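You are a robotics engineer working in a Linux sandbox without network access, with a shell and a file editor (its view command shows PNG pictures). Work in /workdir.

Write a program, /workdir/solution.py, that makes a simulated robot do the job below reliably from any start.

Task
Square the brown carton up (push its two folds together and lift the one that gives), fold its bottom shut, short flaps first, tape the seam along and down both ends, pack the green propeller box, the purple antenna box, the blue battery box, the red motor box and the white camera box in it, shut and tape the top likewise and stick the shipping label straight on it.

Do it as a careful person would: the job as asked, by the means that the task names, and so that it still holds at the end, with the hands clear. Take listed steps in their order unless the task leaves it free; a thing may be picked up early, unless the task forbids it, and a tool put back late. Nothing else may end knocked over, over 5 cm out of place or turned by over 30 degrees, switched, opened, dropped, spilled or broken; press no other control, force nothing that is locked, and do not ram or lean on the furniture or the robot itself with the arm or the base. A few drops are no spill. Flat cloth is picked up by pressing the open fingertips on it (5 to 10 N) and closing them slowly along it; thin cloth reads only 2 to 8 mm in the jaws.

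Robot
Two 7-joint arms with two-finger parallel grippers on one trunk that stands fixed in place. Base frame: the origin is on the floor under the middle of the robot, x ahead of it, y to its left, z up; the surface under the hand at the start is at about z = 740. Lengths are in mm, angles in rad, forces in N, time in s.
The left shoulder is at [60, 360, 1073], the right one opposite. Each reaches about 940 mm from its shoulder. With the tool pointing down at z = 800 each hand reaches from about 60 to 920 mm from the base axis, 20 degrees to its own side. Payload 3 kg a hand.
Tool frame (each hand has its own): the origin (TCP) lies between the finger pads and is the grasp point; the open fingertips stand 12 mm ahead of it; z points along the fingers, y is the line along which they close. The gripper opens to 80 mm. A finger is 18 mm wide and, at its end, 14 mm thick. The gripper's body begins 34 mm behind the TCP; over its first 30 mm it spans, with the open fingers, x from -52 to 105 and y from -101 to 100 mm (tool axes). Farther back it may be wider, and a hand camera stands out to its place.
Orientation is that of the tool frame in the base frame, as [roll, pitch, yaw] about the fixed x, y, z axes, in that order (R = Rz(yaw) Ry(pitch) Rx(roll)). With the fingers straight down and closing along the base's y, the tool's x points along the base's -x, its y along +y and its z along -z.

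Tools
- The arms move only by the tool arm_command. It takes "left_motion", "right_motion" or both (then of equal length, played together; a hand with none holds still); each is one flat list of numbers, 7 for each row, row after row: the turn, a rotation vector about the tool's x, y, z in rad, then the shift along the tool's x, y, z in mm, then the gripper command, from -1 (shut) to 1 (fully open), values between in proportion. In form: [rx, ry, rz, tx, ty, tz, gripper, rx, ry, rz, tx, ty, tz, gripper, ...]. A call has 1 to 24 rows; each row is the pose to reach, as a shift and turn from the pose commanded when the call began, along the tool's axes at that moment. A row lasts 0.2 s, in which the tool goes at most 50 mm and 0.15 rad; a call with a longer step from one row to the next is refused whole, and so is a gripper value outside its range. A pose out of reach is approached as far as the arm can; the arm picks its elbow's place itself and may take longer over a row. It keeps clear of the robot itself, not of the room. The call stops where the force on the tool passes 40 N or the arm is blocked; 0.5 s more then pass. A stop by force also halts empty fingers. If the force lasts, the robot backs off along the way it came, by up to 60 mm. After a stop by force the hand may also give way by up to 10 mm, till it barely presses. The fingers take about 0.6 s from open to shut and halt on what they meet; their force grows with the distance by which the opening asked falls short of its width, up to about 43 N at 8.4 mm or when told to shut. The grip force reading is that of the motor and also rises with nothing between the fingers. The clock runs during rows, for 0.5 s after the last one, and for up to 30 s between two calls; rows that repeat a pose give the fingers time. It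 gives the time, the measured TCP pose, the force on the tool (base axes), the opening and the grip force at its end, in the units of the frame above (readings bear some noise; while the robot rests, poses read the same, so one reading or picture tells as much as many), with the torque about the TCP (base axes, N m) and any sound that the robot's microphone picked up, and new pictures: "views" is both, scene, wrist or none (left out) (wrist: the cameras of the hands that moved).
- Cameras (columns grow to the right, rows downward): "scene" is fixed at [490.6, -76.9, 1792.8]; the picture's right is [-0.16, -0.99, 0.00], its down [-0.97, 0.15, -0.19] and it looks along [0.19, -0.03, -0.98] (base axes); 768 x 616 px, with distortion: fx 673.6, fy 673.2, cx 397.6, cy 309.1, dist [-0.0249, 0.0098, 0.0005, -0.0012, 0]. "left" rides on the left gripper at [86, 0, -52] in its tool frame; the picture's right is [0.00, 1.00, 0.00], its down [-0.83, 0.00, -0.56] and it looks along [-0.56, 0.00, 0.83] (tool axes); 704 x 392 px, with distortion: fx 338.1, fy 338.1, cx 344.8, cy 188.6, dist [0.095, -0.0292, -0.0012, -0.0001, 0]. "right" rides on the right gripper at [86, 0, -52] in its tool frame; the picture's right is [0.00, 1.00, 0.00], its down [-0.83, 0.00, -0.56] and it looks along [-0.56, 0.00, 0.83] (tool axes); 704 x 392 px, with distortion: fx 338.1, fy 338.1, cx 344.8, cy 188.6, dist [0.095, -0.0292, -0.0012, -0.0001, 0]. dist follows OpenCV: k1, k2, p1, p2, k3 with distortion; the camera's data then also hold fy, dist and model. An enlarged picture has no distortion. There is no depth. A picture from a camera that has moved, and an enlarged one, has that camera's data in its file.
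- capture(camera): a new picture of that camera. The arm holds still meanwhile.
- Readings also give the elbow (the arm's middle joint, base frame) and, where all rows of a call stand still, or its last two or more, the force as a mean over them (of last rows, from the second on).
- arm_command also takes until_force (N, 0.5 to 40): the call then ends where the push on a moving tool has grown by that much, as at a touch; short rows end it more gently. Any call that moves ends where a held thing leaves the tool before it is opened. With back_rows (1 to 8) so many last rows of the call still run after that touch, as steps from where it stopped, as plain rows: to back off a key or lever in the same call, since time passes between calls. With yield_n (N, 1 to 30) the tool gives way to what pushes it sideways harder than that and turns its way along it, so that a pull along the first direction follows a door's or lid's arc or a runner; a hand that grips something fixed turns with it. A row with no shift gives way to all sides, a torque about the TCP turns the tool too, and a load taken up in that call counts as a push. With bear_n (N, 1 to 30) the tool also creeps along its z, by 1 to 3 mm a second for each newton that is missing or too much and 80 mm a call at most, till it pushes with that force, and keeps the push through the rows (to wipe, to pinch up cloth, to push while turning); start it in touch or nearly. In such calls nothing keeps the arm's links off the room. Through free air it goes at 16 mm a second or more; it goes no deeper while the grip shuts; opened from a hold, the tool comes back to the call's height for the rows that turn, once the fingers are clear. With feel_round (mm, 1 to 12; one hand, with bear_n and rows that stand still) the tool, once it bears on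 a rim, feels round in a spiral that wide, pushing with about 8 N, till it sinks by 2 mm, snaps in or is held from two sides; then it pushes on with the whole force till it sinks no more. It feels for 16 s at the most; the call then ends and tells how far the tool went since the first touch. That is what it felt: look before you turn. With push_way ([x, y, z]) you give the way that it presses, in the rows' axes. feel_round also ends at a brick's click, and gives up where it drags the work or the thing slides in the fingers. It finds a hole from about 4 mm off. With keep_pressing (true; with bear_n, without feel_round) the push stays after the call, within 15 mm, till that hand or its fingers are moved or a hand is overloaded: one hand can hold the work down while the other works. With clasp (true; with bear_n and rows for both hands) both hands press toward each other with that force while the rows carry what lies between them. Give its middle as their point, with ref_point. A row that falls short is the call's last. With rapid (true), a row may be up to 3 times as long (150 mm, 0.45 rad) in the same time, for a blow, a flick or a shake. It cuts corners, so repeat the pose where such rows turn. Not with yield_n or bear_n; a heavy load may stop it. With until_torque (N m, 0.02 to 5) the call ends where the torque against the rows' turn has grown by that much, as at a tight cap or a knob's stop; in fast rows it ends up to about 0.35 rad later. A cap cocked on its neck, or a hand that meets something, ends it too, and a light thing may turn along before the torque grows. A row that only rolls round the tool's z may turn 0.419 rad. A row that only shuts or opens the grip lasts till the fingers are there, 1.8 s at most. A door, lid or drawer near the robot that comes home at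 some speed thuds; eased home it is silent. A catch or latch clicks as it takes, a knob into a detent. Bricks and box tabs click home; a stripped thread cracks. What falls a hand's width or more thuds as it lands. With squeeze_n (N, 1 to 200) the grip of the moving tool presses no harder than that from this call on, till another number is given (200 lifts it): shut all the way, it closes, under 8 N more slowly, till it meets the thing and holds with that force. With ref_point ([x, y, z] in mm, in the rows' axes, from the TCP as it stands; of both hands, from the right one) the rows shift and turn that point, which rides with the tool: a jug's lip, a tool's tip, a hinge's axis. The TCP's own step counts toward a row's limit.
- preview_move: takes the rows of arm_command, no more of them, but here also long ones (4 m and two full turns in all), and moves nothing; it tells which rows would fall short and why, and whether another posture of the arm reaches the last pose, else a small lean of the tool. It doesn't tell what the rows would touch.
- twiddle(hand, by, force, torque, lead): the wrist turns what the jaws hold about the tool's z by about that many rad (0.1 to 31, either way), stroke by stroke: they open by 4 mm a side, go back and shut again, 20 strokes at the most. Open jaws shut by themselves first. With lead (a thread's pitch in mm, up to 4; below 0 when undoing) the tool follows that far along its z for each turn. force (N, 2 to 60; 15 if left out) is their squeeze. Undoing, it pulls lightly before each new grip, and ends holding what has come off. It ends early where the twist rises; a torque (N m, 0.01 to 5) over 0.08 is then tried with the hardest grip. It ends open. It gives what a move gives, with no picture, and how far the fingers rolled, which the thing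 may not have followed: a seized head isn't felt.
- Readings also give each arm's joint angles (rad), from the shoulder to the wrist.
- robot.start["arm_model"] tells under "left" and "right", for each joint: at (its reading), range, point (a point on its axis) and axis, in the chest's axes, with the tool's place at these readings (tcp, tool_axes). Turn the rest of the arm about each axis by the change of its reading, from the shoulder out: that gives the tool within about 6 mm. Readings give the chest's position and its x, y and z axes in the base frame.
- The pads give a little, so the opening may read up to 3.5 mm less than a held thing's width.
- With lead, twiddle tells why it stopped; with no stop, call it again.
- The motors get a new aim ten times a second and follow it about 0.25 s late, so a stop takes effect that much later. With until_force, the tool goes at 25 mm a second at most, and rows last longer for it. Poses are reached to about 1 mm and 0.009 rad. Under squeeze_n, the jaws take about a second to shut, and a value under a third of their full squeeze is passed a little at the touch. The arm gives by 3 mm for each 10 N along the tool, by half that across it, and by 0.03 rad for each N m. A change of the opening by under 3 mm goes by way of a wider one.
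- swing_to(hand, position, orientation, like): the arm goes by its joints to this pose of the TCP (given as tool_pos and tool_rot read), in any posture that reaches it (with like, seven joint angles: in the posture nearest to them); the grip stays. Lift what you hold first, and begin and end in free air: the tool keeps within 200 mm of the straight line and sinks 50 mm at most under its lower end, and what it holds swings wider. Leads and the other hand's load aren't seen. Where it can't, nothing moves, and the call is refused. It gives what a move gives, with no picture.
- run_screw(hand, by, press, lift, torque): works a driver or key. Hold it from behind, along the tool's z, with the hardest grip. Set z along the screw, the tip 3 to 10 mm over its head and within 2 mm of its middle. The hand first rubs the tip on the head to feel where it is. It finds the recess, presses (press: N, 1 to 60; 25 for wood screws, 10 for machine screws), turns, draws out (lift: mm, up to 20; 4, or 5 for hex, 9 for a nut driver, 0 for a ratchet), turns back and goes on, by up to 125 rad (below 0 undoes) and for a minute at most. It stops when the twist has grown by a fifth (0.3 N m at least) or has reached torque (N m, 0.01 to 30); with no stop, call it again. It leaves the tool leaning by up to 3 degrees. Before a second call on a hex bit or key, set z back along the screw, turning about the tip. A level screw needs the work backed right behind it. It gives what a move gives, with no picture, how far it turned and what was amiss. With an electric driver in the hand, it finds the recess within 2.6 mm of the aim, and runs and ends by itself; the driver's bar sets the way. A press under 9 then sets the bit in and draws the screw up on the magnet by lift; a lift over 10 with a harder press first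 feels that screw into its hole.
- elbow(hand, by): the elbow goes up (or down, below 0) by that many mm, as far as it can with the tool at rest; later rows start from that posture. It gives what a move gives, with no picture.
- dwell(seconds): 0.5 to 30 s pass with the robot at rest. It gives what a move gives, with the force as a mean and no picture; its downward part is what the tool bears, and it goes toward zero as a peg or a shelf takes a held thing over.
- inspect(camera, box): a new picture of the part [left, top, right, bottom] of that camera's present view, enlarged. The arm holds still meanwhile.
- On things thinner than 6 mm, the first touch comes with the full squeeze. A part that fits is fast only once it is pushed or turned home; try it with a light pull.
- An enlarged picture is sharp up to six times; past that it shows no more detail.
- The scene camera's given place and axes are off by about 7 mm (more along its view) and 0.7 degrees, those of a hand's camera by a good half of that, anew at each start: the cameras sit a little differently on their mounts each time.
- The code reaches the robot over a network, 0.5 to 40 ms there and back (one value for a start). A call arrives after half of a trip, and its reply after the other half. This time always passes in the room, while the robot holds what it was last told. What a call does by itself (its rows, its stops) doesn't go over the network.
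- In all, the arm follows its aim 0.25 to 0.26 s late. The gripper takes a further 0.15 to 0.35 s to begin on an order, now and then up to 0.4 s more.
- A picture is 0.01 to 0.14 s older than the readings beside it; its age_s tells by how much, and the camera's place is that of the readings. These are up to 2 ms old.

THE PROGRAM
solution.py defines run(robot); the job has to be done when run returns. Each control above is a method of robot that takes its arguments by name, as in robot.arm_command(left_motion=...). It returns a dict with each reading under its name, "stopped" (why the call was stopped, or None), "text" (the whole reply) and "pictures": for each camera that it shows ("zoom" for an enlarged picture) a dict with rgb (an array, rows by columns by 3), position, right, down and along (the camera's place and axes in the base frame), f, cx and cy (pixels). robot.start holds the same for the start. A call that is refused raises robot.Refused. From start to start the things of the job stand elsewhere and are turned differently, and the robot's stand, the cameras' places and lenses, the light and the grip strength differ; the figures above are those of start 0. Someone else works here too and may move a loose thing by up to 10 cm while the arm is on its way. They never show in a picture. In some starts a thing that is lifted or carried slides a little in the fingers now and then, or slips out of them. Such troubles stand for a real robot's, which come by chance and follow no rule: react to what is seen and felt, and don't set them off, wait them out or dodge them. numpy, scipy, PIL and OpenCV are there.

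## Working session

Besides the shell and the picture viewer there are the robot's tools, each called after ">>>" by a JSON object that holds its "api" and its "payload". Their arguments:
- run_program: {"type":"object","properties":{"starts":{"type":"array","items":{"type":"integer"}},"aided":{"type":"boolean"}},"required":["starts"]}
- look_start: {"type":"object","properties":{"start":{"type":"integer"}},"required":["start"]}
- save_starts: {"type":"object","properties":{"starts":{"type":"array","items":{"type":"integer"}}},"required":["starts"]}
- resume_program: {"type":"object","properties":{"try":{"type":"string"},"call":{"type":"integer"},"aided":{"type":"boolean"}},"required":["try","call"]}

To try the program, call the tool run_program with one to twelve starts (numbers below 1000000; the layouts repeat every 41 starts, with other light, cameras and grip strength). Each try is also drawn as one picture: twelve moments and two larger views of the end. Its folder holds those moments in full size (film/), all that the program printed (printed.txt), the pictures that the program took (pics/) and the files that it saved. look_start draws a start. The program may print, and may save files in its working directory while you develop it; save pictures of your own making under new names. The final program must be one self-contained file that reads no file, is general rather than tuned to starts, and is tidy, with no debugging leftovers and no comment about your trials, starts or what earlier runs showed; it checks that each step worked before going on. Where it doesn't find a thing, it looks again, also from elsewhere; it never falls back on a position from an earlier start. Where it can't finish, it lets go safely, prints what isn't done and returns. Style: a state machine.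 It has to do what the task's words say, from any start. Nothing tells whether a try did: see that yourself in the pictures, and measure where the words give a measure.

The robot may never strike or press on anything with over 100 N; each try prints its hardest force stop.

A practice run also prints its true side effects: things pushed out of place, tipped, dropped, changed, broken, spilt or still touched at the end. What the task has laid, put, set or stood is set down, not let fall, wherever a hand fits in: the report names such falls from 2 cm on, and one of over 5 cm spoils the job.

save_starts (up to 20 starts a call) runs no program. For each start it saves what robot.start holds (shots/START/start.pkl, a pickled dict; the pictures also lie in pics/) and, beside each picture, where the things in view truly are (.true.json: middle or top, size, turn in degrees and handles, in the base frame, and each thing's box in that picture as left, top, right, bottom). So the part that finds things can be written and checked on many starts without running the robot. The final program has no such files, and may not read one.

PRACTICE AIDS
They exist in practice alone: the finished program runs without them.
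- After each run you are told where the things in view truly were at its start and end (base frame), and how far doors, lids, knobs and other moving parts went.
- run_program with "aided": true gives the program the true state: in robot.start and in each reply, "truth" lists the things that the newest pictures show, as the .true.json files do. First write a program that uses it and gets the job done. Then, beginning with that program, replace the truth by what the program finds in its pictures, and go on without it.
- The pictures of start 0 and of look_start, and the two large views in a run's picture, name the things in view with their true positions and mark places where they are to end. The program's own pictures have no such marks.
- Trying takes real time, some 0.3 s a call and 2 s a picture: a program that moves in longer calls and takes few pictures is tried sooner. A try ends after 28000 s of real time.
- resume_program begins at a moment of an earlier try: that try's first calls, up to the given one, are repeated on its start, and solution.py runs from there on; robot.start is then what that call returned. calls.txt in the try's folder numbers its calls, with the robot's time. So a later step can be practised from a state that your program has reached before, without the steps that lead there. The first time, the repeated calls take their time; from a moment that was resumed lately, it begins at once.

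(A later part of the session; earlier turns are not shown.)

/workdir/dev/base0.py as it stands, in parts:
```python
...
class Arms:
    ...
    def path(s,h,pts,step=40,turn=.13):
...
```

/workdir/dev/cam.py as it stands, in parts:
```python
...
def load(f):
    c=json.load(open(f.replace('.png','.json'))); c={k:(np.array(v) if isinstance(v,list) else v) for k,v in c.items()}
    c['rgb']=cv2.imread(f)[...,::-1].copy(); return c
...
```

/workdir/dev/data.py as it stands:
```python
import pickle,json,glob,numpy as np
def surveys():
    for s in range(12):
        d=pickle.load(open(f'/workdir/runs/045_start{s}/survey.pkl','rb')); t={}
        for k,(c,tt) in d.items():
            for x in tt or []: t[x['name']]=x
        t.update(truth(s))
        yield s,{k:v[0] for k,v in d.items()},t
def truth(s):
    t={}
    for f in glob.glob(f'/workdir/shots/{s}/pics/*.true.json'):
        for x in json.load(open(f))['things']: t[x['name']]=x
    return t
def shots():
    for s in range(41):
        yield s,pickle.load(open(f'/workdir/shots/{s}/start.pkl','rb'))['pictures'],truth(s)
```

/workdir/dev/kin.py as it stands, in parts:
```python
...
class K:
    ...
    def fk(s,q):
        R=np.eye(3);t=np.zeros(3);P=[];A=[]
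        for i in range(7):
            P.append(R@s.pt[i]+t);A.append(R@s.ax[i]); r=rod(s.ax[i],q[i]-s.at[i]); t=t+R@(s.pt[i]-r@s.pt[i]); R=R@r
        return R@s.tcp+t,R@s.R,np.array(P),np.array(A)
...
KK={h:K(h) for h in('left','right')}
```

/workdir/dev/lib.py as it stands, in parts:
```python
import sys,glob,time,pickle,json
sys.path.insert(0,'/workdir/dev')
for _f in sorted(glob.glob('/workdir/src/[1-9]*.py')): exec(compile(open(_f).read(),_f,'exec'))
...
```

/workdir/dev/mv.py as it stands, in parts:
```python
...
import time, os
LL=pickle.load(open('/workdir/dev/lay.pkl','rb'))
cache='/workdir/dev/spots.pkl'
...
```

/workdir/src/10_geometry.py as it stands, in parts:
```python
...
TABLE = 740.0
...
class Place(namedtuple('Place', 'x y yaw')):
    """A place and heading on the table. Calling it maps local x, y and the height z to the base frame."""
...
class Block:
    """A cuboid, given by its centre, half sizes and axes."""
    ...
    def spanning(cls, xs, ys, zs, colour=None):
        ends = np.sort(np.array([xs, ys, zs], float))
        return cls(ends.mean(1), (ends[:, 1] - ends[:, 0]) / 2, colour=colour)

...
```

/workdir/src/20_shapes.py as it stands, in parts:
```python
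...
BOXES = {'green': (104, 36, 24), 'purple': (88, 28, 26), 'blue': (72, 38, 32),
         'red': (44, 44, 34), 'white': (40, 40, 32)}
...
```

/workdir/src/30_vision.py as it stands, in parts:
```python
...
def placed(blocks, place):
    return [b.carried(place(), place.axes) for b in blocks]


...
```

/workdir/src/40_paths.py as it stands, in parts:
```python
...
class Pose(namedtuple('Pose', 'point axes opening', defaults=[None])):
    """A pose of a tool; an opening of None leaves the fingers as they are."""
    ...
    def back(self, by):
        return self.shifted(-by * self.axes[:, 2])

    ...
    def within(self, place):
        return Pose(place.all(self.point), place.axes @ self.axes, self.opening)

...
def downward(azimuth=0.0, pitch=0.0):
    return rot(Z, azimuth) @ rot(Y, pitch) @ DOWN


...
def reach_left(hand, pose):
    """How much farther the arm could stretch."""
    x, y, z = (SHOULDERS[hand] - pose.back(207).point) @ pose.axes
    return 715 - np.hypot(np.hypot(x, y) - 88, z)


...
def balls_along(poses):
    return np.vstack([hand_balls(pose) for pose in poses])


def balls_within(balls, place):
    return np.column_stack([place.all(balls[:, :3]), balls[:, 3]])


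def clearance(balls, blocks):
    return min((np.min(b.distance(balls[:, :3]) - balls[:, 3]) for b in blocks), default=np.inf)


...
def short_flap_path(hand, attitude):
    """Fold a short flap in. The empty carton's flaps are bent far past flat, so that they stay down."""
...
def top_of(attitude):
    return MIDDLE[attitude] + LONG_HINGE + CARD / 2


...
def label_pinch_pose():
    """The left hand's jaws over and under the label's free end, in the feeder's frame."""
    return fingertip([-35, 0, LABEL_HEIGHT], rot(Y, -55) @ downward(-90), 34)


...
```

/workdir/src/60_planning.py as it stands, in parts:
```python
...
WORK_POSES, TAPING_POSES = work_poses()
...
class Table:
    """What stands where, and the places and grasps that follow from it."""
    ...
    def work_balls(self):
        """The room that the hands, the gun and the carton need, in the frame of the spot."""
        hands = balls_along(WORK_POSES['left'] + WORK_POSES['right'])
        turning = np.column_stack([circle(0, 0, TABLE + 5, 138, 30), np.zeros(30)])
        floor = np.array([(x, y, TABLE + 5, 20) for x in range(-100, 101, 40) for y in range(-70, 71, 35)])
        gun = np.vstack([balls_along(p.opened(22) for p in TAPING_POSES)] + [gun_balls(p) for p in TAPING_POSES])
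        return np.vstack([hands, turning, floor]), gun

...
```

```bash
cd /workdir; export OMP_NUM_THREADS=1; python - <<'E'
import pickle
SP=pickle.load(open('dev/spots.pkl','rb')); LL=pickle.load(open('dev/lay.pkl','rb'))
import numpy as np
for s in sorted(SP): print(s,SP[s],LL[s]['edge'],np.round(LL[s]['board']),np.round(LL[s]['gun']),np.round(LL[s]['feeder']))
E
grep -n "other arm" runs/069_start{15,20,28,36,39,2,7,33}/log.txt | sed -E 's/, /,/g' | cut -c1-330 | head -40
```

```text
0 ((538, -110, 30), (480, -155, 0)) 338.44999999999993 [ 921. -298.    1.] [ 688. -537.   10.] [879.  70.  -8.]
1 ((526, -200, 30), (480, -245, 0)) 340.0 [ 909. -389.   -0.] [ 714. -607.  -15.] [837. -40.  -3.]
2 ((526, -140, 30), (480, -185, 0)) 240.0 [ 835. -248.    2.] [ 686. -555.    6.] [748.  70.   0.]
3 ((538, -200, 25), (480, -155, 0)) 240.0 [ 812. -352.    3.] [ 581. -496.   -2.] [804.   6.  13.]
4 ((550, -170, 25), (440, -200, -8)) 240.0 [ 824. -175.   -4.] [ 608. -436.   11.] [774. 178.  19.]
5 ((550, -65, 30), (500, -110, 0)) 377.6 [ 935. -260.   -8.] [ 722. -464.   -4.] [927. 133.  35.]
6 ((526, -185, 30), (480, -230, 0)) 340.0 [ 915. -342.   -3.] [ 668. -648.   12.] [854. -23.  -1.]
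7 ((526, -140, 30), (480, -185, 0)) 340.0 [ 903. -263.    3.] [ 827. -562.    6.] [879.  62.   3.]
8 ((526, -215, 25), (480, -260, 0)) 240.0 [ 792. -220.   -6.] [ 732. -622.   31.] [767.  87.  -5.]
9 ((526, -155, 30), (480, -200, 0)) 290.0 [ 878. -235.   -1.] [ 680. -585.    3.] [801.  53.   2.]
10 ((538, -110, 30), (480, -155, 0)) 290.0 [ 854. -178.    3.] [ 694. -531.    9.] [799. 154.  15.]
11 ((514, -200, 30), (480, -245, 0)) 290.0 [ 874. -294.    1.] [ 691. -602.   -1.] [805.  27.  26.]
12 ((526, -140, 30), (480, -185, 0)) 340.0 [ 925. -288.    1.] [ 723. -585.    5.] [886.  39. -26.]
13 ((562, -140, 25), (500, -185, 0)) 390.0 [ 943. -147.    1.] [ 751. -459.   -8.] [915. 174.   8.]
14 ((526, -140, 30), (480, -185, 0)) 290.0 [ 853. -239.    5.] [ 782. -557.    8.] [824.  91. -14.]
15 ((538, -185, 25), (480, -230, 0)) 290.0 [ 879. -273.   -2.] [ 685. -538.   14.] [796.  -1.   1.]
16 ((538, -110, 30), (480, -155, 0)) 239.86249999999995 [ 831. -295.    5.] [ 636. -534.   18.] [827. 114. -12.]
17 ((526, -185, 25), (480, -230, 0)) 290.0 [ 830. -163.   -2.] [ 751. -474.   14.] [841. 127.  -2.]
18 ((514, -140, 30), (480, -185, 0)) 290.0 [ 836. -335.   -1.] [ 637. -529.   10.] [851.   7.  16.]
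19 ((514, -140, 30), (480, -185, 0)) 290.0 [ 867. -324.   -2.] [ 649. -535.   -1.] [815.   2.   3.]
20 ((550, -170, 25), (500, -215, 0)) 390.0 [ 953. -203.   -2.] [ 758. -499.    4.] [873. 104.   7.]
21 ((538, -200, 25), (440, -245, 0)) 240.0 [ 820. -256.    2.] [ 625. -505.   19.] [775.  52.  23.]
22 ((538, -95, 30), (480, -140, 0)) 278.9749999999999 [ 870. -187.   -1.] [ 695. -495.    1.] [752. 138.  -3.]
23 ((538, -125, 30), (480, -170, 0)) 290.0 [ 881. -263.    0.] [ 609. -528.   16.] [808.  70.   4.]
24 ((538, -185, 25), (460, -230, 0)) 290.0 [ 859. -226.   -4.] [ 654. -495.    7.] [832.  58.  14.]
25 ((550, -80, 30), (460, -80, -8)) 290.0 [ 845. -220.    5.] [ 620. -342.    1.] [845. 167. -10.]
26 ((538, -170, 25), (480, -215, 0)) 240.0 [ 788. -250.    5.] [ 703. -569.    2.] [794.  99. -25.]
27 ((538, -110, 30), (460, -155, 0)) 340.0 [ 909. -299.    3.] [ 649. -496.  -13.] [905.  49.  -1.]
28 ((526, -185, 25), (480, -230, 0)) 290.0 [ 876. -175.   -1.] [ 740. -500.    7.] [801. 124.  -1.]
29 ((526, -155, 30), (480, -200, 0)) 359.3375 [ 937. -166.   -4.] [ 831. -484.    8.] [872. 139.  -7.]
30 ((514, -140, 30), (480, -185, 0)) 340.0 [ 928. -277.    1.] [ 727. -537.   10.] [860.  13.  15.]
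31 ((526, -110, 30), (480, -155, 0)) 272.9375 [ 826. -172.   -1.] [ 673. -495.   11.] [843. 139.   6.]
32 ((550, -170, 25), (500, -215, 0)) 390.0 [ 970. -256.   -0.] [ 785. -558.   13.] [899.  79.  19.]
33 ((526, -215, 25), (480, -260, 0)) 240.0 [ 796. -221.   -6.] [ 687. -532.   24.] [773. 105. -15.]
34 ((526, -185, 30), (480, -230, 0)) 340.0 [ 899. -305.    3.] [ 755. -602.    5.] [848.  24.  20.]
35 ((490, -140, 30), (460, -140, -16)) 240.0 [ 807. -215.   -8.] [ 580. -412.   -7.] [796. 166.  29.]
36 ((514, -230, 30), (480, -275, 0)) 240.0 [ 819. -351.    3.] [ 632. -657.    9.] [755. -51.   6.]
37 ((538, -185, 25), (460, -230, -8)) 240.0 [ 818. -286.    2.] [ 616. -488.    4.] [790.  50.  16.]
38 ((538, -185, 25), (440, -230, 0)) 240.0 [ 776. -174.   -1.] [ 643. -474.    0.] [764. 176.  15.]
39 ((562, -155, 25), (500, -185, 0)) 290.0 [ 857. -348.    3.] [ 628. -542.   -6.] [798.  10.   1.]
40 ((538, -125, 30), (480, -95, 0)) 340.0 [ 903. -223.    1.] [ 692. -382.  -16.] [830. 211.  -6.]
runs/069_start15/log.txt:280:162 t307  fold_longs:1897>travel:1526>travel:1243 | L [426.1,-140.4,1109.6] F[0.1,-0.2,-0.6] o79.9 q[0.43,0.23,0.55,1.71,-0.06,1.24,1.54] | (r F[0.0,-1.0,6.0]) TEXT left hand OOR: row 15 (row 15: the arm would meet the other arm; short by 12.0 mm and 0.07 rad)
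runs/069_start15/log.txt:282:164 t315  fold_longs:1897>travel:1526>travel:1243 | L [423.1,-131.7,1112.0] F[0.2,0.3,-0.9] o79.9 q[0.04,0.29,1.0,1.74,-0.25,1.25,1.57] | (r F[1.0,-1.0,8.0]) TEXT left hand OOR: row 15 (row 15: the arm would meet the other arm; short by 20.0 mm and 0.052 rad)
runs/069_start15/log.txt:285:166 t317  let_go:1710>withdraw:1696 | L [423.3,-131.5,1136.7] F[-0.8,0.8,-0.7] o79.9 q[0.04,0.27,1.0,1.69,-0.24,1.31,1.56] TEXT left hand OOR: row 1 (row 1: the arm would meet the other arm; short by 10.0 mm and 0.0 rad)
runs/069_start15/log.txt:308:184 t355  fold_longs:1897>travel:1526>travel:1243 | L [434.3,-131.6,1109.8] F[-0.3,0.1,0.6] o80.1 q[0.43,0.22,0.51,1.71,0.01,1.24,1.51] | (r F[-0.0,1.0,4.0]) TEXT left hand OOR: row 14 (row 14: the arm would meet the other arm; short by 4.0 mm and 0.035 rad)
runs/069_start15/log.txt:310:186 t364  fold_longs:1897>travel:1526>travel:1243 | L [428.1,-114.9,1113.4] F[-0.3,-0.1,0.5] o80.1 q[0.01,0.23,0.99,1.78,-0.21,1.24,1.48] | (r F[-1.0,1.0,5.0]) TEXT left hand OOR: row 15 (row 15: the arm would meet the other arm; short by 36.0 mm and 0.087 rad)
runs/069_start15/log.txt:313:188 t365  let_go:1710>withdraw:1696 | L [427.8,-114.2,1142.1] F[0.7,0.8,-1.0] o80.1 q[0.0,0.21,0.99,1.73,-0.18,1.31,1.47] TEXT left hand OOR: row 1 (row 1: the arm would meet the other arm; short by 6.0 mm and 0.0 rad)
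runs/069_start15/log.txt:372:235 t450  tape:1957>roll:1932 | R [573.0,-138.3,1112.9] F[-0.1,-0.1,5.1] o21.7 q[0.18,0.26,-0.14,1.86,1.11,1.75,0.91] TEXT right hand OOR: row 4 (row 4: the arm would meet the other arm; short by 7.0 mm and 0.0 rad) // heard: rip
runs/069_start15/log.txt:672:449 t867  fold_longs:1897>travel:1526>travel:1243 | L [423.7,-142.5,1040.0] F[-0.1,-0.7,-0.2] o80.1 q[0.06,0.37,0.95,1.86,-0.18,1.04,1.68] | (r F[1.0,2.0,6.0]) TEXT left hand OOR: row 14 (row 14: the arm would meet the other arm; short by 7.0 mm and 0.035 rad)
runs/069_start15/log.txt:674:451 t876  fold_longs:1897>travel:1526>travel:1243 | L [420.9,-114.9,1051.5] F[-0.6,0.4,0.4] o80.1 q[0.01,0.28,0.98,1.91,-0.26,1.09,1.55] | (r F[-1.0,-1.0,6.0]) TEXT left hand OOR: row 14 (row 14: the arm would meet the other arm; short by 8.0 mm and 0.017 rad)
runs/069_start20/log.txt:297:171 t325  tape:1957>roll:1932 | R [604.3,-155.1,1111.9] F[1.4,0.7,6.3] o21.9 q[0.11,0.34,-0.11,1.75,1.11,1.78,0.93] TEXT right hand OOR: row 4 (row 4: the arm would meet the other arm; short by 8.0 mm and 0.0 rad) // heard: rip
runs/069_start20/log.txt:661:418 t803  fold_longs:1897>travel:1526>travel:1243 | L [458.8,-133.5,1039.8] F[-0.2,0.4,0.1] o80.0 q[0.38,0.34,0.55,1.76,-0.1,1.11,1.44] | (r F[0.0,0.0,8.0]) TEXT left hand OOR: row 15 (row 15: the arm would meet the other arm; short by 15.0 mm and 0.105 rad) // hardest press of base,trunk or arm so f
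runs/069_start20/log.txt:663:420 t812  fold_longs:1897>travel:1526>travel:1243 | L [453.6,-118.4,1046.2] F[-0.1,-0.2,0.8] o80.0 q[0.13,0.33,0.83,1.82,-0.28,1.1,1.44] | (r F[0.0,0.0,8.0]) TEXT left hand OOR: row 15 (row 15: the arm would meet the other arm; short by 29.0 mm and 0.07 rad) // hardest press of base,trunk or arm so f
runs/069_start20/log.txt:722:466 t898  tape:1957>roll:1932 | R [602.8,-155.5,1038.8] F[0.8,0.5,2.6] o22.0 q[0.17,0.43,-0.16,1.8,1.12,1.73,0.8] TEXT right hand OOR: row 4 (row 4: the arm would meet the other arm; short by 8.0 mm and 0.0 rad) // heard: rip // hardest press of base,trunk or arm so far: 46 N
runs/069_start28/log.txt:304:189 t359  tape:1957>roll:1932 | R [582.4,-84.0,1113.4] F[0.3,0.9,7.6] o21.6 q[0.16,0.32,-0.01,1.78,1.13,1.69,0.96] TEXT right hand OOR: row 4 (row 4: the arm would meet the other arm; short by 9.0 mm and 0.0 rad) // heard: rip
runs/069_start28/log.txt:305:190 t359  tape:1960 | L [466.9,-149.6,950.4] F[0.2,-0.1,0.8] o79.7 q[0.23,0.58,0.77,1.77,-0.46,0.99,1.68] | (r F[1.0,-1.0,5.0]) TEXT left hand OOR: row 1 (row 1: the arm would meet the other arm; short by 10.0 mm and 0.0 rad)
runs/069_start28/log.txt:376:248 t461  tape:1957>roll:1932 | R [584.0,-87.2,1113.0] F[0.8,0.6,6.7] o21.8 q[0.19,0.34,-0.06,1.75,1.13,1.73,0.95] TEXT right hand OOR: row 4 (row 4: the arm would meet the other arm; short by 9.0 mm and 0.0 rad) // heard: rip
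runs/069_start28/log.txt:704:479 t897  fold_longs:1897>travel:1526>travel:1243 | L [433.3,-80.6,1039.5] F[0.0,0.4,-0.9] o79.8 q[0.33,0.15,0.53,1.99,0.03,1.04,1.48] | (r F[-0.0,0.0,6.0]) TEXT left hand OOR: row 15 (row 15: the arm would meet the other arm; short by 20.0 mm and 0.122 rad)
runs/069_start28/log.txt:706:481 t905  fold_longs:1897>travel:1526>travel:1243 | L [428.7,-64.5,1047.9] F[-0.5,0.4,-0.1] o79.8 q[-0.1,0.12,0.98,2.05,-0.13,1.03,1.43] | (r F[0.0,0.0,7.0]) TEXT left hand OOR: row 15 (row 15: the arm would meet the other arm; short by 36.0 mm and 0.105 rad)
runs/069_start28/log.txt:769:531 t997  tape:1957>roll:1932 | R [571.8,-86.1,1040.7] F[0.2,1.0,5.7] o22.0 q[0.25,0.43,-0.11,1.78,1.09,1.73,0.82] TEXT right hand OOR: row 4 (row 4: the arm would meet the other arm; short by 9.0 mm and 0.0 rad) // heard: rip
runs/069_start28/log.txt:770:532 t997  tape:1960 | L [463.0,-161.8,866.5] F[-0.2,-0.1,0.7] o80.0 q[0.62,0.62,0.33,1.77,-0.27,0.79,1.66] | (r F[-0.0,1.0,6.0]) TEXT left hand OOR: row 1 (row 1: the arm would meet the other arm; short by 19.0 mm and 0.0 rad)
runs/069_start36/log.txt:265:147 t281  fold_longs:1897>travel:1526>travel:1243 | L [419.8,-190.2,1109.6] F[0.1,0.6,-0.8] o79.8 q[0.39,0.39,0.69,1.55,-0.12,1.27,1.65] | (r F[-0.0,1.0,7.0]) TEXT left hand OOR: row 14 (row 14: the arm would meet the other arm; short by 5.0 mm and 0.035 rad)
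runs/069_start36/log.txt:267:149 t289  fold_longs:1897>travel:1526>travel:1243 | L [416.6,-172.9,1112.5] F[0.0,1.0,-0.3] o79.8 q[0.21,0.39,0.92,1.6,-0.32,1.3,1.62] | (r F[-2.0,-0.0,7.0]) TEXT left hand OOR: row 15 (row 15: the arm would meet the other arm; short by 38.0 mm and 0.087 rad)
runs/069_start36/log.txt:270:151 t290  let_go:1710>withdraw:1696 | L [416.1,-172.4,1129.2] F[-0.7,-0.5,-0.5] o79.8 q[0.19,0.4,0.96,1.57,-0.33,1.34,1.62] | (r F[-0.0,1.0,3.0]) TEXT left hand OOR: row 1 (row 1: the arm would meet the other arm; short by 19.0 mm and 0.0 rad)
runs/069_start36/log.txt:330:199 t379  tape:1957>roll:1932 | R [572.1,-204.9,1114.0] F[0.2,0.7,3.3] o21.9 q[0.05,0.19,-0.14,1.95,1.1,1.74,0.89] TEXT right hand OOR: row 4 (row 4: the arm would meet the other arm; short by 7.0 mm and 0.0 rad) // heard: rip
runs/069_start36/log.txt:624:413 t810  fold_longs:1897>travel:1526>travel:1243 | L [418.7,-191.4,1040.8] F[0.3,0.6,0.0] o79.6 q[0.3,0.47,0.78,1.66,-0.16,1.13,1.71] | (r F[1.0,-0.0,6.0]) TEXT left hand OOR: row 14 (row 14: the arm would meet the other arm; short by 13.0 mm and 0.087 rad)
runs/069_start36/log.txt:626:415 t820  fold_longs:1897>travel:1526>travel:1243 | L [413.1,-170.9,1047.1] F[0.5,-0.1,-0.1] o79.6 q[0.22,0.43,0.88,1.73,-0.36,1.16,1.66] | (r F[0.0,-0.0,7.0]) TEXT left hand OOR: row 15 (row 15: the arm would meet the other arm; short by 49.0 mm and 0.105 rad)
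runs/069_start39/log.txt:359:214 t405  tape:1957>roll:1932 | R [606.5,-133.0,1111.8] F[0.7,0.4,7.1] o22.0 q[0.09,0.35,-0.04,1.73,1.11,1.74,0.95] TEXT right hand OOR: row 4 (row 4: the arm would meet the other arm; short by 7.0 mm and 0.0 rad) // heard: rip
runs/069_start39/log.txt:629:407 t783  fold_longs:1897>travel:1526>travel:1243 | L [457.5,-133.0,1041.4] F[-0.6,-0.3,0.0] o79.8 q[0.18,0.38,0.78,1.77,-0.19,1.1,1.57] | (r F[-1.0,-1.0,6.0]) TEXT left hand OOR: row 15 (row 15: the arm would meet the other arm; short by 18.0 mm and 0.105 rad)
runs/069_start39/log.txt:631:409 t791  fold_longs:1897>travel:1526>travel:1243 | L [453.8,-113.9,1049.7] F[0.9,0.0,-0.4] o79.8 q[0.1,0.33,0.87,1.83,-0.28,1.11,1.48] | (r F[-0.0,-1.0,6.0]) TEXT left hand OOR: row 15 (row 15: the arm would meet the other arm; short by 37.0 mm and 0.087 rad)
runs/069_start39/log.txt:692:457 t880  tape:1957>roll:1932 | R [604.4,-148.5,1039.2] F[1.0,1.2,4.8] o21.8 q[0.37,0.48,-0.4,1.76,1.19,1.82,0.78] TEXT right hand OOR: row 4 (row 4: the arm would meet the other arm; short by 9.0 mm and 0.0 rad) // heard: rip
runs/069_start39/log.txt:693:458 t881  tape:1960 | L [487.5,-209.6,866.3] F[0.5,0.4,0.0] o79.9 q[0.66,0.77,0.34,1.51,-0.3,0.91,1.56] | (r F[0.0,1.0,5.0]) TEXT left hand OOR: row 1 (row 1: the arm would meet the other arm; short by 19.0 mm and 0.0 rad)
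runs/069_start39/log.txt:725:484 t933  fold_longs:1897>travel:1526>travel:1243 | L [463.8,-134.3,1037.6] F[0.1,-0.3,0.6] o80.1 q[0.72,0.32,0.16,1.73,0.04,1.12,1.37] | (r F[0.0,0.0,6.0]) TEXT left hand OOR: row 15 (row 15: the arm would meet the other arm; short by 15.0 mm and 0.105 rad)
runs/069_start39/log.txt:727:486 t941  fold_longs:1897>travel:1526>travel:1243 | L [456.6,-122.2,1042.2] F[-1.3,0.0,0.3] o80.1 q[0.15,0.36,0.83,1.79,-0.3,1.12,1.48] | (r F[1.0,0.0,5.0]) TEXT left hand OOR: row 15 (row 15: the arm would meet the other arm; short by 26.0 mm and 0.052 rad)
runs/069_start2/log.txt:247:146 t281  tape:1957>roll:1932 | R [556.1,-111.1,1111.2] F[0.4,0.2,6.6] o21.7 q[0.0,0.26,0.12,1.87,1.06,1.72,0.92] TEXT right hand OOR: row 4 (row 4: the arm would meet the other arm; short by 8.0 mm and 0.0 rad) // heard: rip
runs/069_start2/log.txt:330:206 t390  let_go:1710>travel:1238>rise:1211 | L [447.3,-180.2,1029.8] F[0.1,-0.2,-0.1] o80.2 q[0.67,0.41,0.33,1.64,-0.14,1.12,1.58] TEXT left hand OOR: row 2 (row 2: the arm would meet the other arm; short by 5.0 mm and 0.0 rad)
runs/069_start2/log.txt:331:207 t391  let_go:1710>travel:1238>rise:1213 | L [447.2,-180.3,1029.4] F[0.2,-0.6,0.3] o80.2 q[0.67,0.41,0.33,1.64,-0.14,1.12,1.58] TEXT left hand OOR: row 1 (row 1: the arm would meet the other arm; short by 41.0 mm and 0.0 rad)
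runs/069_start2/log.txt:333:208 t391  fold_longs:1871>locate_carton:1563>pictures_from:1529>travel:1526>travel:1238>rise:1211 | L [447.2,-180.2,1029.4] F[-0.4,0.1,0.2] o80.2 q[0.67,0.41,0.33,1.64,-0.14,1.12,1.58] TEXT left hand OOR: row 1 (row 1: the arm would meet the other arm; short by 39.0 mm and 0.0 rad)
runs/069_start2/log.txt:334:209 t392  fold_longs:1871>locate_carton:1563>pictures_from:1529>travel:1526>travel:1238>rise:1213 | L [447.2,-180.3,1029.4] F[-0.7,0.1,0.2] o80.2 q[0.67,0.41,0.33,1.64,-0.14,1.12,1.58] TEXT left hand OOR: row 1 (row 1: the arm would meet the other arm; short by 41.0 mm and 0.0 rad)
runs/069_start2/log.txt:337:211 t394  let_go:1710>withdraw:1696 | L [447.7,-179.4,1059.2] F[-0.9,-0.3,-0.4] o80.2 q[0.67,0.39,0.33,1.6,-0.13,1.18,1.57] TEXT left hand OOR: row 1 (row 1: the arm would meet the other arm; short by 4.0 mm and 0.0 rad)
runs/069_start2/log.txt:340:214 t396  let_go:1710>travel:1238>rise:1211 | L [447.6,-179.5,1059.4] F[-0.4,0.3,0.3] o80.2 q[0.67,0.39,0.33,1.6,-0.13,1.18,1.57] TEXT left hand OOR: row 1 (row 1: the arm would meet the other arm; short by 25.0 mm and 0.0 rad)
```

```bash
cd /workdir; export OMP_NUM_THREADS=1; cat > dev/sp2.py <<'E'
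import sys; sys.path.insert(0,'/workdir/dev')
from lib import *
LL=pickle.load(open('/workdir/dev/lay.pkl','rb'))
for S in (map(int,sys.argv[1:]) if sys.argv[1:] else range(41)):
    L=LL[S]; self=Table(); self.edge=L['edge']
    for k in (*self.shapes,*BOXES): self.places[k]=Place(*L[k])
    hands, gun = self.work_balls()
    pinch = label_pinch_pose().within(self.places['feeder'])
    pinch = balls_along([pinch, pinch.back(50)])
    shut = [Block.spanning((-109, 109), (-79, 79), (TABLE, top_of('upright')))]
    filling = [Pose(np.array([x, -26, TABLE + 72]), downward(180 * (x < 0))) for x in (-35, 35)]
    filling += short_flap_path('left', 'upright')[:2]
    fixtures, but_gun = self.fixtures(), self.fixtures(['gun'])
    def rooms(spot):
        reach = [reach_left('right', p.within(spot)) for p in TAPING_POSES + WORK_POSES['right'][-3:]]
        reach += [reach_left('left', p.within(spot)) for p in filling]
        rooms = [min(reach) - 5, 515 - max(reach), spot.x - 130 - self.edge]
        if min(rooms) > -40:
            rooms += [clearance(balls_within(hands, spot), fixtures), clearance(balls_within(gun, spot), but_gun),clearance(pinch, placed(shut, spot))]
        else: rooms+=[-99]
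        return np.array(rooms)
    out=[]
    for yaw in (5,15,20,30):
        best=max((Place(x,y,yaw) for x in range(490,650,12) for y in range(-290,0,15)),key=lambda s:-np.log(np.exp(-rooms(s)/8).sum()))
        out.append('%s %s'%(tuple(best),np.round(rooms(best)).astype(int).tolist()))
    print(S,' | '.join(out).replace(', ',','),flush=True)
E
time python dev/sp2.py 0 2 3 8 13 15 17 21 25 28 33 35 36 38 39 40
python - <<'E'
exec(open('/workdir/dev/kin.py').read())
k=KK['right']
for q4 in (2.6,2.7,2.8,2.9,3.04):
    t,R,P,A=k.fk([0,0,0,q4,0,1,0]); print(q4,np.round(np.linalg.norm(P[5]-P[1])),np.round(P).tolist() if q4==2.6 else '')
E
```

```text
0 (598,-5,5) [-4,-3,130,-13,60,-10] | (610,-50,15) [-6,-13,142,1,62,19] | (610,-65,20) [3,9,142,14,65,22] | (538,-110,30) [24,24,70,33,125,55]
2 (598,-20,5) [-9,-14,228,-13,-2,-15] | (610,-50,15) [-6,-13,240,-5,5,-8] | (526,-215,20) [2,4,156,9,138,119] | (526,-140,30) [33,31,156,28,67,49]
3 (538,-5,5) [51,-36,168,-18,47,-40] | (514,-245,15) [-23,-18,144,-9,129,45] | (526,-215,20) [2,4,156,5,114,23] | (526,-215,30) [20,27,156,5,103,17]
8 (598,-5,5) [-4,-3,228,-13,3,-8] | (598,-20,15) [16,-17,228,-17,-4,-8] | (526,-215,20) [2,4,156,18,102,144] | (502,-245,30) [16,5,132,11,103,155]
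13 (598,-5,5) [-4,-3,78,6,131,22] | (610,-5,15) [10,0,90,17,109,15] | (610,-35,20) [9,9,90,22,121,26] | (538,-125,30) [22,32,18,13,214,105]
15 (610,-65,5) [-39,-33,190,-13,6,-45] | (514,-245,15) [-23,-18,94,-2,135,76] | (526,-215,20) [2,4,106,8,101,48] | (526,-155,30) [31,34,106,12,68,9]
17 (598,-5,5) [-4,-3,178,-5,63,21] | (610,-5,15) [10,0,190,-1,49,11] | (526,-215,20) [2,4,106,13,144,164] | (514,-155,30) [43,22,94,15,137,106]
21 (538,-5,5) [51,-36,168,-13,39,-49] | (514,-245,15) [-23,-18,144,-3,144,54] | (538,-200,20) [1,0,168,2,119,25] | (526,-215,30) [20,27,156,5,120,21]
25 (598,-5,5) [-4,-3,178,-3,71,62] | (610,-5,15) [10,0,190,4,68,51] | (610,-5,20) [9,14,190,5,61,48] | (550,-80,30) [13,22,130,5,119,97]
28 (598,-5,5) [-4,-3,178,-5,47,-4] | (610,-5,15) [10,0,190,-2,26,-5] | (610,-50,20) [8,9,190,8,53,19] | (538,-110,30) [24,24,118,18,99,58]
33 (598,-5,5) [-4,-3,228,-13,25,-1] | (598,-5,15) [22,-11,228,-13,4,-8] | (526,-215,20) [2,4,156,7,106,192] | (514,-245,30) [9,17,144,5,97,207]
35 (598,-20,5) [-9,-14,228,3,79,-14] | (610,-35,15) [0,-10,240,-21,71,-3] | (526,-215,20) [2,4,156,-9,110,96] | (490,-140,30) [68,2,120,4,134,44]
36 (562,-5,5) [29,-24,192,-19,6,-36] | (514,-245,15) [-23,-18,144,9,83,34] | (526,-215,20) [2,4,156,11,58,14] | (514,-230,30) [20,16,144,28,63,15]
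38 (586,-5,5) [7,-11,216,-5,40,16] | (586,-5,15) [33,-22,216,-12,45,5] | (526,-215,20) [2,4,156,-3,99,154] | (514,-200,30) [35,16,144,5,91,126]
39 (610,-65,5) [-39,-33,190,-13,8,-34] | (514,-245,15) [-23,-18,94,0,144,84] | (526,-215,20) [2,4,106,5,109,56] | (526,-155,30) [31,34,106,17,73,13]
40 (598,-5,5) [-4,-3,128,5,119,90] | (610,-5,15) [10,0,140,5,94,76] | (610,-5,20) [9,14,140,6,84,74] | (538,-125,30) [22,32,68,5,184,162]
2.6 352.0 [[60.0, -360.0, 1073.0], [60.0, -360.0, 1073.0], [60.0, -360.0, 1389.0], [142.0, -360.0, 1389.0], [411.0, -360.0, 1103.0], [411.0, -360.0, 1103.0], [443.0, -360.0, 968.0]]
2.7 321.0 
2.8 289.0 
2.9 257.0 
3.04 212.0 
real	0m37.468s
user	0m34.920s
sys	0m0.115s
```

```bash
cd /workdir; for r in $(ls runs | grep -E '^0(5[4-9]|6)'); do s=$(grep -m1 PLAN runs/$r/log.txt | sed -E 's/.*spot (\[[^]]*\]).*/\1/'); m=$(grep 'tape:' runs/$r/log.txt | grep -o 'R \[[^q]*q\[[^]]*\]' | sed -E 's/.*q\[//; s/\]//' | awk -F', ' 'BEGIN{m=0}{if($4>m)m=$4}END{print m}'); echo "$r $s q4max $m $(grep 'tape:' runs/$r/log.txt | grep -o 'row [0-9]*: [a-z 0-9]*' | sed 's/row [0-9]*: //' | sort | uniq -c | tr -s ' \n' ' ')"; done
```

```text
054_start13 [538.0, -185.0, 20.0] q4max 2.86 
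054_start17 [502.0, -185.0, 25.0] q4max 1.32 
054_start21 [538.0, -185.0, 20.0] q4max 2.78 
054_start25 [514.0, -65.0, 30.0] q4max 2.74 
054_start3 [490.0, -215.0, 25.0] q4max 2.96 
054_start32 [550.0, -170.0, 20.0] q4max 2.74 
054_start36 [490.0, -230.0, 25.0] q4max 2.82 
054_start6 [502.0, -185.0, 30.0] q4max 2.16 
055_start32  q4max 0 
056_start21  q4max 0 
056_start25  q4max 0 
056_start3  q4max 0 
056_start32  q4max 0 
056_start6  q4max 0 
057_start32  q4max 2.9 
058_start32  q4max 0 
059_start32  q4max 0 
060_start32  q4max 0 
061_start32  q4max 0 
062_start32  q4max 2.88 
063_start32  q4max 2.75 
064_start32  q4max 2.98  2 the arm would meet the other arm 
065_start32  q4max 0 
066_start32  q4max 3.0  1 the arm would meet the other arm 
067_start25  q4max 0 
068_start25  q4max 0 
069_start15 [526.0, -170.0, 30.0] q4max 2.94  1 the arm would meet the other arm 
069_start2 [514.0, -140.0, 30.0] q4max 2.92  1 the arm would meet the other arm 
069_start20 [550.0, -170.0, 25.0] q4max 2.86  2 the arm would meet the other arm 
069_start28 [538.0, -110.0, 30.0] q4max 2.91  5 the arm would meet the other arm 
069_start33 [526.0, -200.0, 25.0] q4max 2.88  2 the arm would meet the other arm 
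069_start36 [514.0, -230.0, 30.0] q4max 3.01  1 the arm would meet the other arm 
069_start39 [562.0, -155.0, 25.0] q4max 2.88  3 the arm would meet the other arm 
069_start7 [526.0, -140.0, 30.0] q4max 2.88  1 the arm would meet the other arm grep: runs/056_start21/log.txt: No such file or directory
grep: runs/056_start21/log.txt: No such file or directory
grep: runs/056_start21/log.txt: No such file or directory
grep: runs/056_start25/log.txt: No such file or directory
grep: runs/056_start25/log.txt: No such file or directory
grep: runs/056_start25/log.txt: No such file or directory
grep: runs/056_start3/log.txt: No such file or directory
grep: runs/056_start3/log.txt: No such file or directory
grep: runs/056_start3/log.txt: No such file or directory
grep: runs/056_start32/log.txt: No such file or directory
grep: runs/056_start32/log.txt: No such file or directory
grep: runs/056_start32/log.txt: No such file or directory
grep: runs/056_start6/log.txt: No such file or directory
grep: runs/056_start6/log.txt: No such file or directory
grep: runs/056_start6/log.txt: No such file or directory
```

```bash
cd /workdir; for r in 069_start15 069_start20 069_start28 069_start36 069_start39; do echo == $r; awk '/^STATE/ {s=$2; n=0; if (s=="fold_longs") print} s=="fold_longs" && /FIT/ {print}' runs/$r/log.txt | cut -c1-220; done
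python - <<'E'
import json
for r in ('069_start20','069_start33','069_start2'):
    for l in open(f'/workdir/runs/{r}/truth.jsonl'):
        n,cam,tr,js=json.loads(l)
        if js['carton'] and js['carton'][2]==[90,90,90,50]:
            print(r,n,js['carton'][0],{x['name'].replace('brown carton ',''):x['now'] for x in tr if 'now' in x})
E
```

```text
== 069_start15
STATE fold_longs call 151 t 282
STATE fold_longs call 170 t 326
   FIT inv [526.7, -169.0, 29.9] [85, -4, 53, 44] sk3 ev 0.53 cpu 3 true y-150 t90 mid[526.5, -168.5] bbf=53.3 bw=92.6 fbf=43.6 lbf=93.9 lw=87.4 rbf=92.9 rw=87.4
STATE fold_longs call 192 t 374
   FIT inv [525.3, -158.2, 26.9] [86, 0, 53, 46] sk4 ev 0.58 cpu 3 true y-153 t90 mid[526.0, -158.0] bbf=53.3 bw=92.6 fbf=45.8 lbf=93.9 lw=87.4 rbf=92.8 rw=87.4
STATE fold_longs call 427 t 809
== 069_start20
STATE fold_longs call 133 t 252
STATE fold_longs call 396 t 745
STATE fold_longs call 426 t 822
   FIT upr [555.1, -174.4, 25.3] [89, 87, 32, 18] sk-3 ev 0.58 cpu 3 true y24 t90 mid[555.0, -174.5] bbf=90 btf=32.6 bw=92.6 fbf=90 ftf=18.7 lbf=92.5 ltf=87.9 lw=87.4 rbf=89.7 rtf=88.3 rw=87.4
== 069_start28
STATE fold_longs call 144 t 278
STATE fold_longs call 202 t 382
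   FIT inv [536.9, -109.6, 28.7] [90, 90, 90, 90] sk2 ev 0.52 cpu 2 true y-151 t90 mid[537.0, -111.0] bbf=90.5 bw=92.1 fbf=90.6 lbf=97.8 lw=87.9 rbf=98.6 rw=87.9
STATE fold_longs call 457 t 842
STATE fold_longs call 487 t 916
   FIT upr [525.4, -112.1, 32.4] [88, 89, 30, 12] sk-2 ev 0.52 cpu 3 true y32 t90 mid[528.5, -115.5] bbf=90 btf=31.4 bw=92.2 fbf=90.4 ftf=13.3 lbf=89.7 ltf=86.7 lw=87.8 rbf=89.8 rtf=88 rw=87.8
== 069_start36
STATE fold_longs call 136 t 255
STATE fold_longs call 155 t 299
   FIT inv [523.9, -218.3, 19.2] [95, 93, 53, 42] sk3 ev 0.60 cpu 3 true y-161 t90 mid[525.0, -218.5] bbf=53.3 bw=92.6 fbf=43.4 lbf=92.9 lw=87.4 rbf=93.8 rw=87.4
STATE fold_longs call 391 t 754
== 069_start39
STATE fold_longs call 176 t 333
STATE fold_longs call 385 t 727
STATE fold_longs call 415 t 803
   FIT upr [556.9, -170.8, 26.5] [88, 89, 32, 16] sk-1 ev 0.59 cpu 3 true y26 t90 mid[557.0, -170.0] bbf=90 btf=32.2 bw=92.6 fbf=90 ftf=16 lbf=90 ltf=87.8 lw=87.4 rbf=89.7 rtf=88.3 rw=87.4
STATE fold_longs call 471 t 905
   FIT upr [558.8, -172.4, 26.4] [88, 95, 90, 90] sk-2 ev 0.58 cpu 2 true y26 t90 mid[558.5, -171.5] bbf=90 btf=90 bw=92.6 fbf=90 ftf=90 lbf=89.7 ltf=89.7 lw=87.4 rbf=89.7 rtf=89.7 rw=87.4
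069_start20 142 inverted {'left bottom flap': 92.6, 'left wall': 87.4, 'back bottom flap': 90.4, 'back wall': 92.6, 'front bottom flap': 41.5, 'left top flap': 0.0, 'right bottom flap': 93.6, 'back top flap': 3.3}
069_start20 416 upright {'right top flap': 89.7, 'back top flap': 90.0, 'right wall': 87.4, 'back wall': 92.6, 'right bottom flap': 89.7, 'front top flap': 20.0, 'back bottom flap': 90.0, 'left top flap': 89.7}
069_start20 428 upright {'front top flap': 18.7, 'back top flap': 32.6, 'right top flap': 88.3, 'left top flap': 87.9, 'back wall': 92.6, 'right wall': 87.4, 'left wall': 87.4, 'front bottom flap': 90.0}
069_start20 429 upright {'front top flap': 18.7, 'back top flap': 32.6, 'right top flap': 88.3, 'left top flap': 87.9, 'back wall': 92.6, 'right wall': 87.4, 'left wall': 87.4, 'front bottom flap': 90.0, 'back bottom flap': 90.0}
069_start20 439 upright {'right top flap': 89.7, 'back top flap': 90.0, 'right wall': 87.4, 'back wall': 92.6, 'front top flap': 23.6, 'back bottom flap': 90.0, 'left top flap': 89.7, 'front bottom flap': 90.0, 'left bottom flap': 89.7}
069_start33 152 inverted {'left bottom flap': 92.7, 'left wall': 87.4, 'back bottom flap': 90.4, 'back wall': 92.6, 'front bottom flap': 43.3, 'right bottom flap': 93.7, 'left top flap': 0.0, 'back top flap': 3.5}
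069_start33 223 inverted {'left bottom flap': 92.6, 'left wall': 87.4, 'back bottom flap': 90.2, 'back wall': 92.6, 'front bottom flap': 90.4, 'left top flap': 0.0, 'right bottom flap': 93.6, 'back top flap': 0.8}
069_start2 118 inverted {'left bottom flap': 94.2, 'left wall': 87.4, 'back bottom flap': 87.0, 'back wall': 92.6, 'front bottom flap': 43.4, 'right bottom flap': 93.1, 'left top flap': 0.0, 'back top flap': -2.0}
069_start2 183 inverted {'left bottom flap': 94.1, 'left wall': 87.4, 'back bottom flap': 90.3, 'front bottom flap': 90.4, 'back wall': 92.6, 'left top flap': 0.0, 'right bottom flap': 93.0, 'back top flap': 0.6}
```

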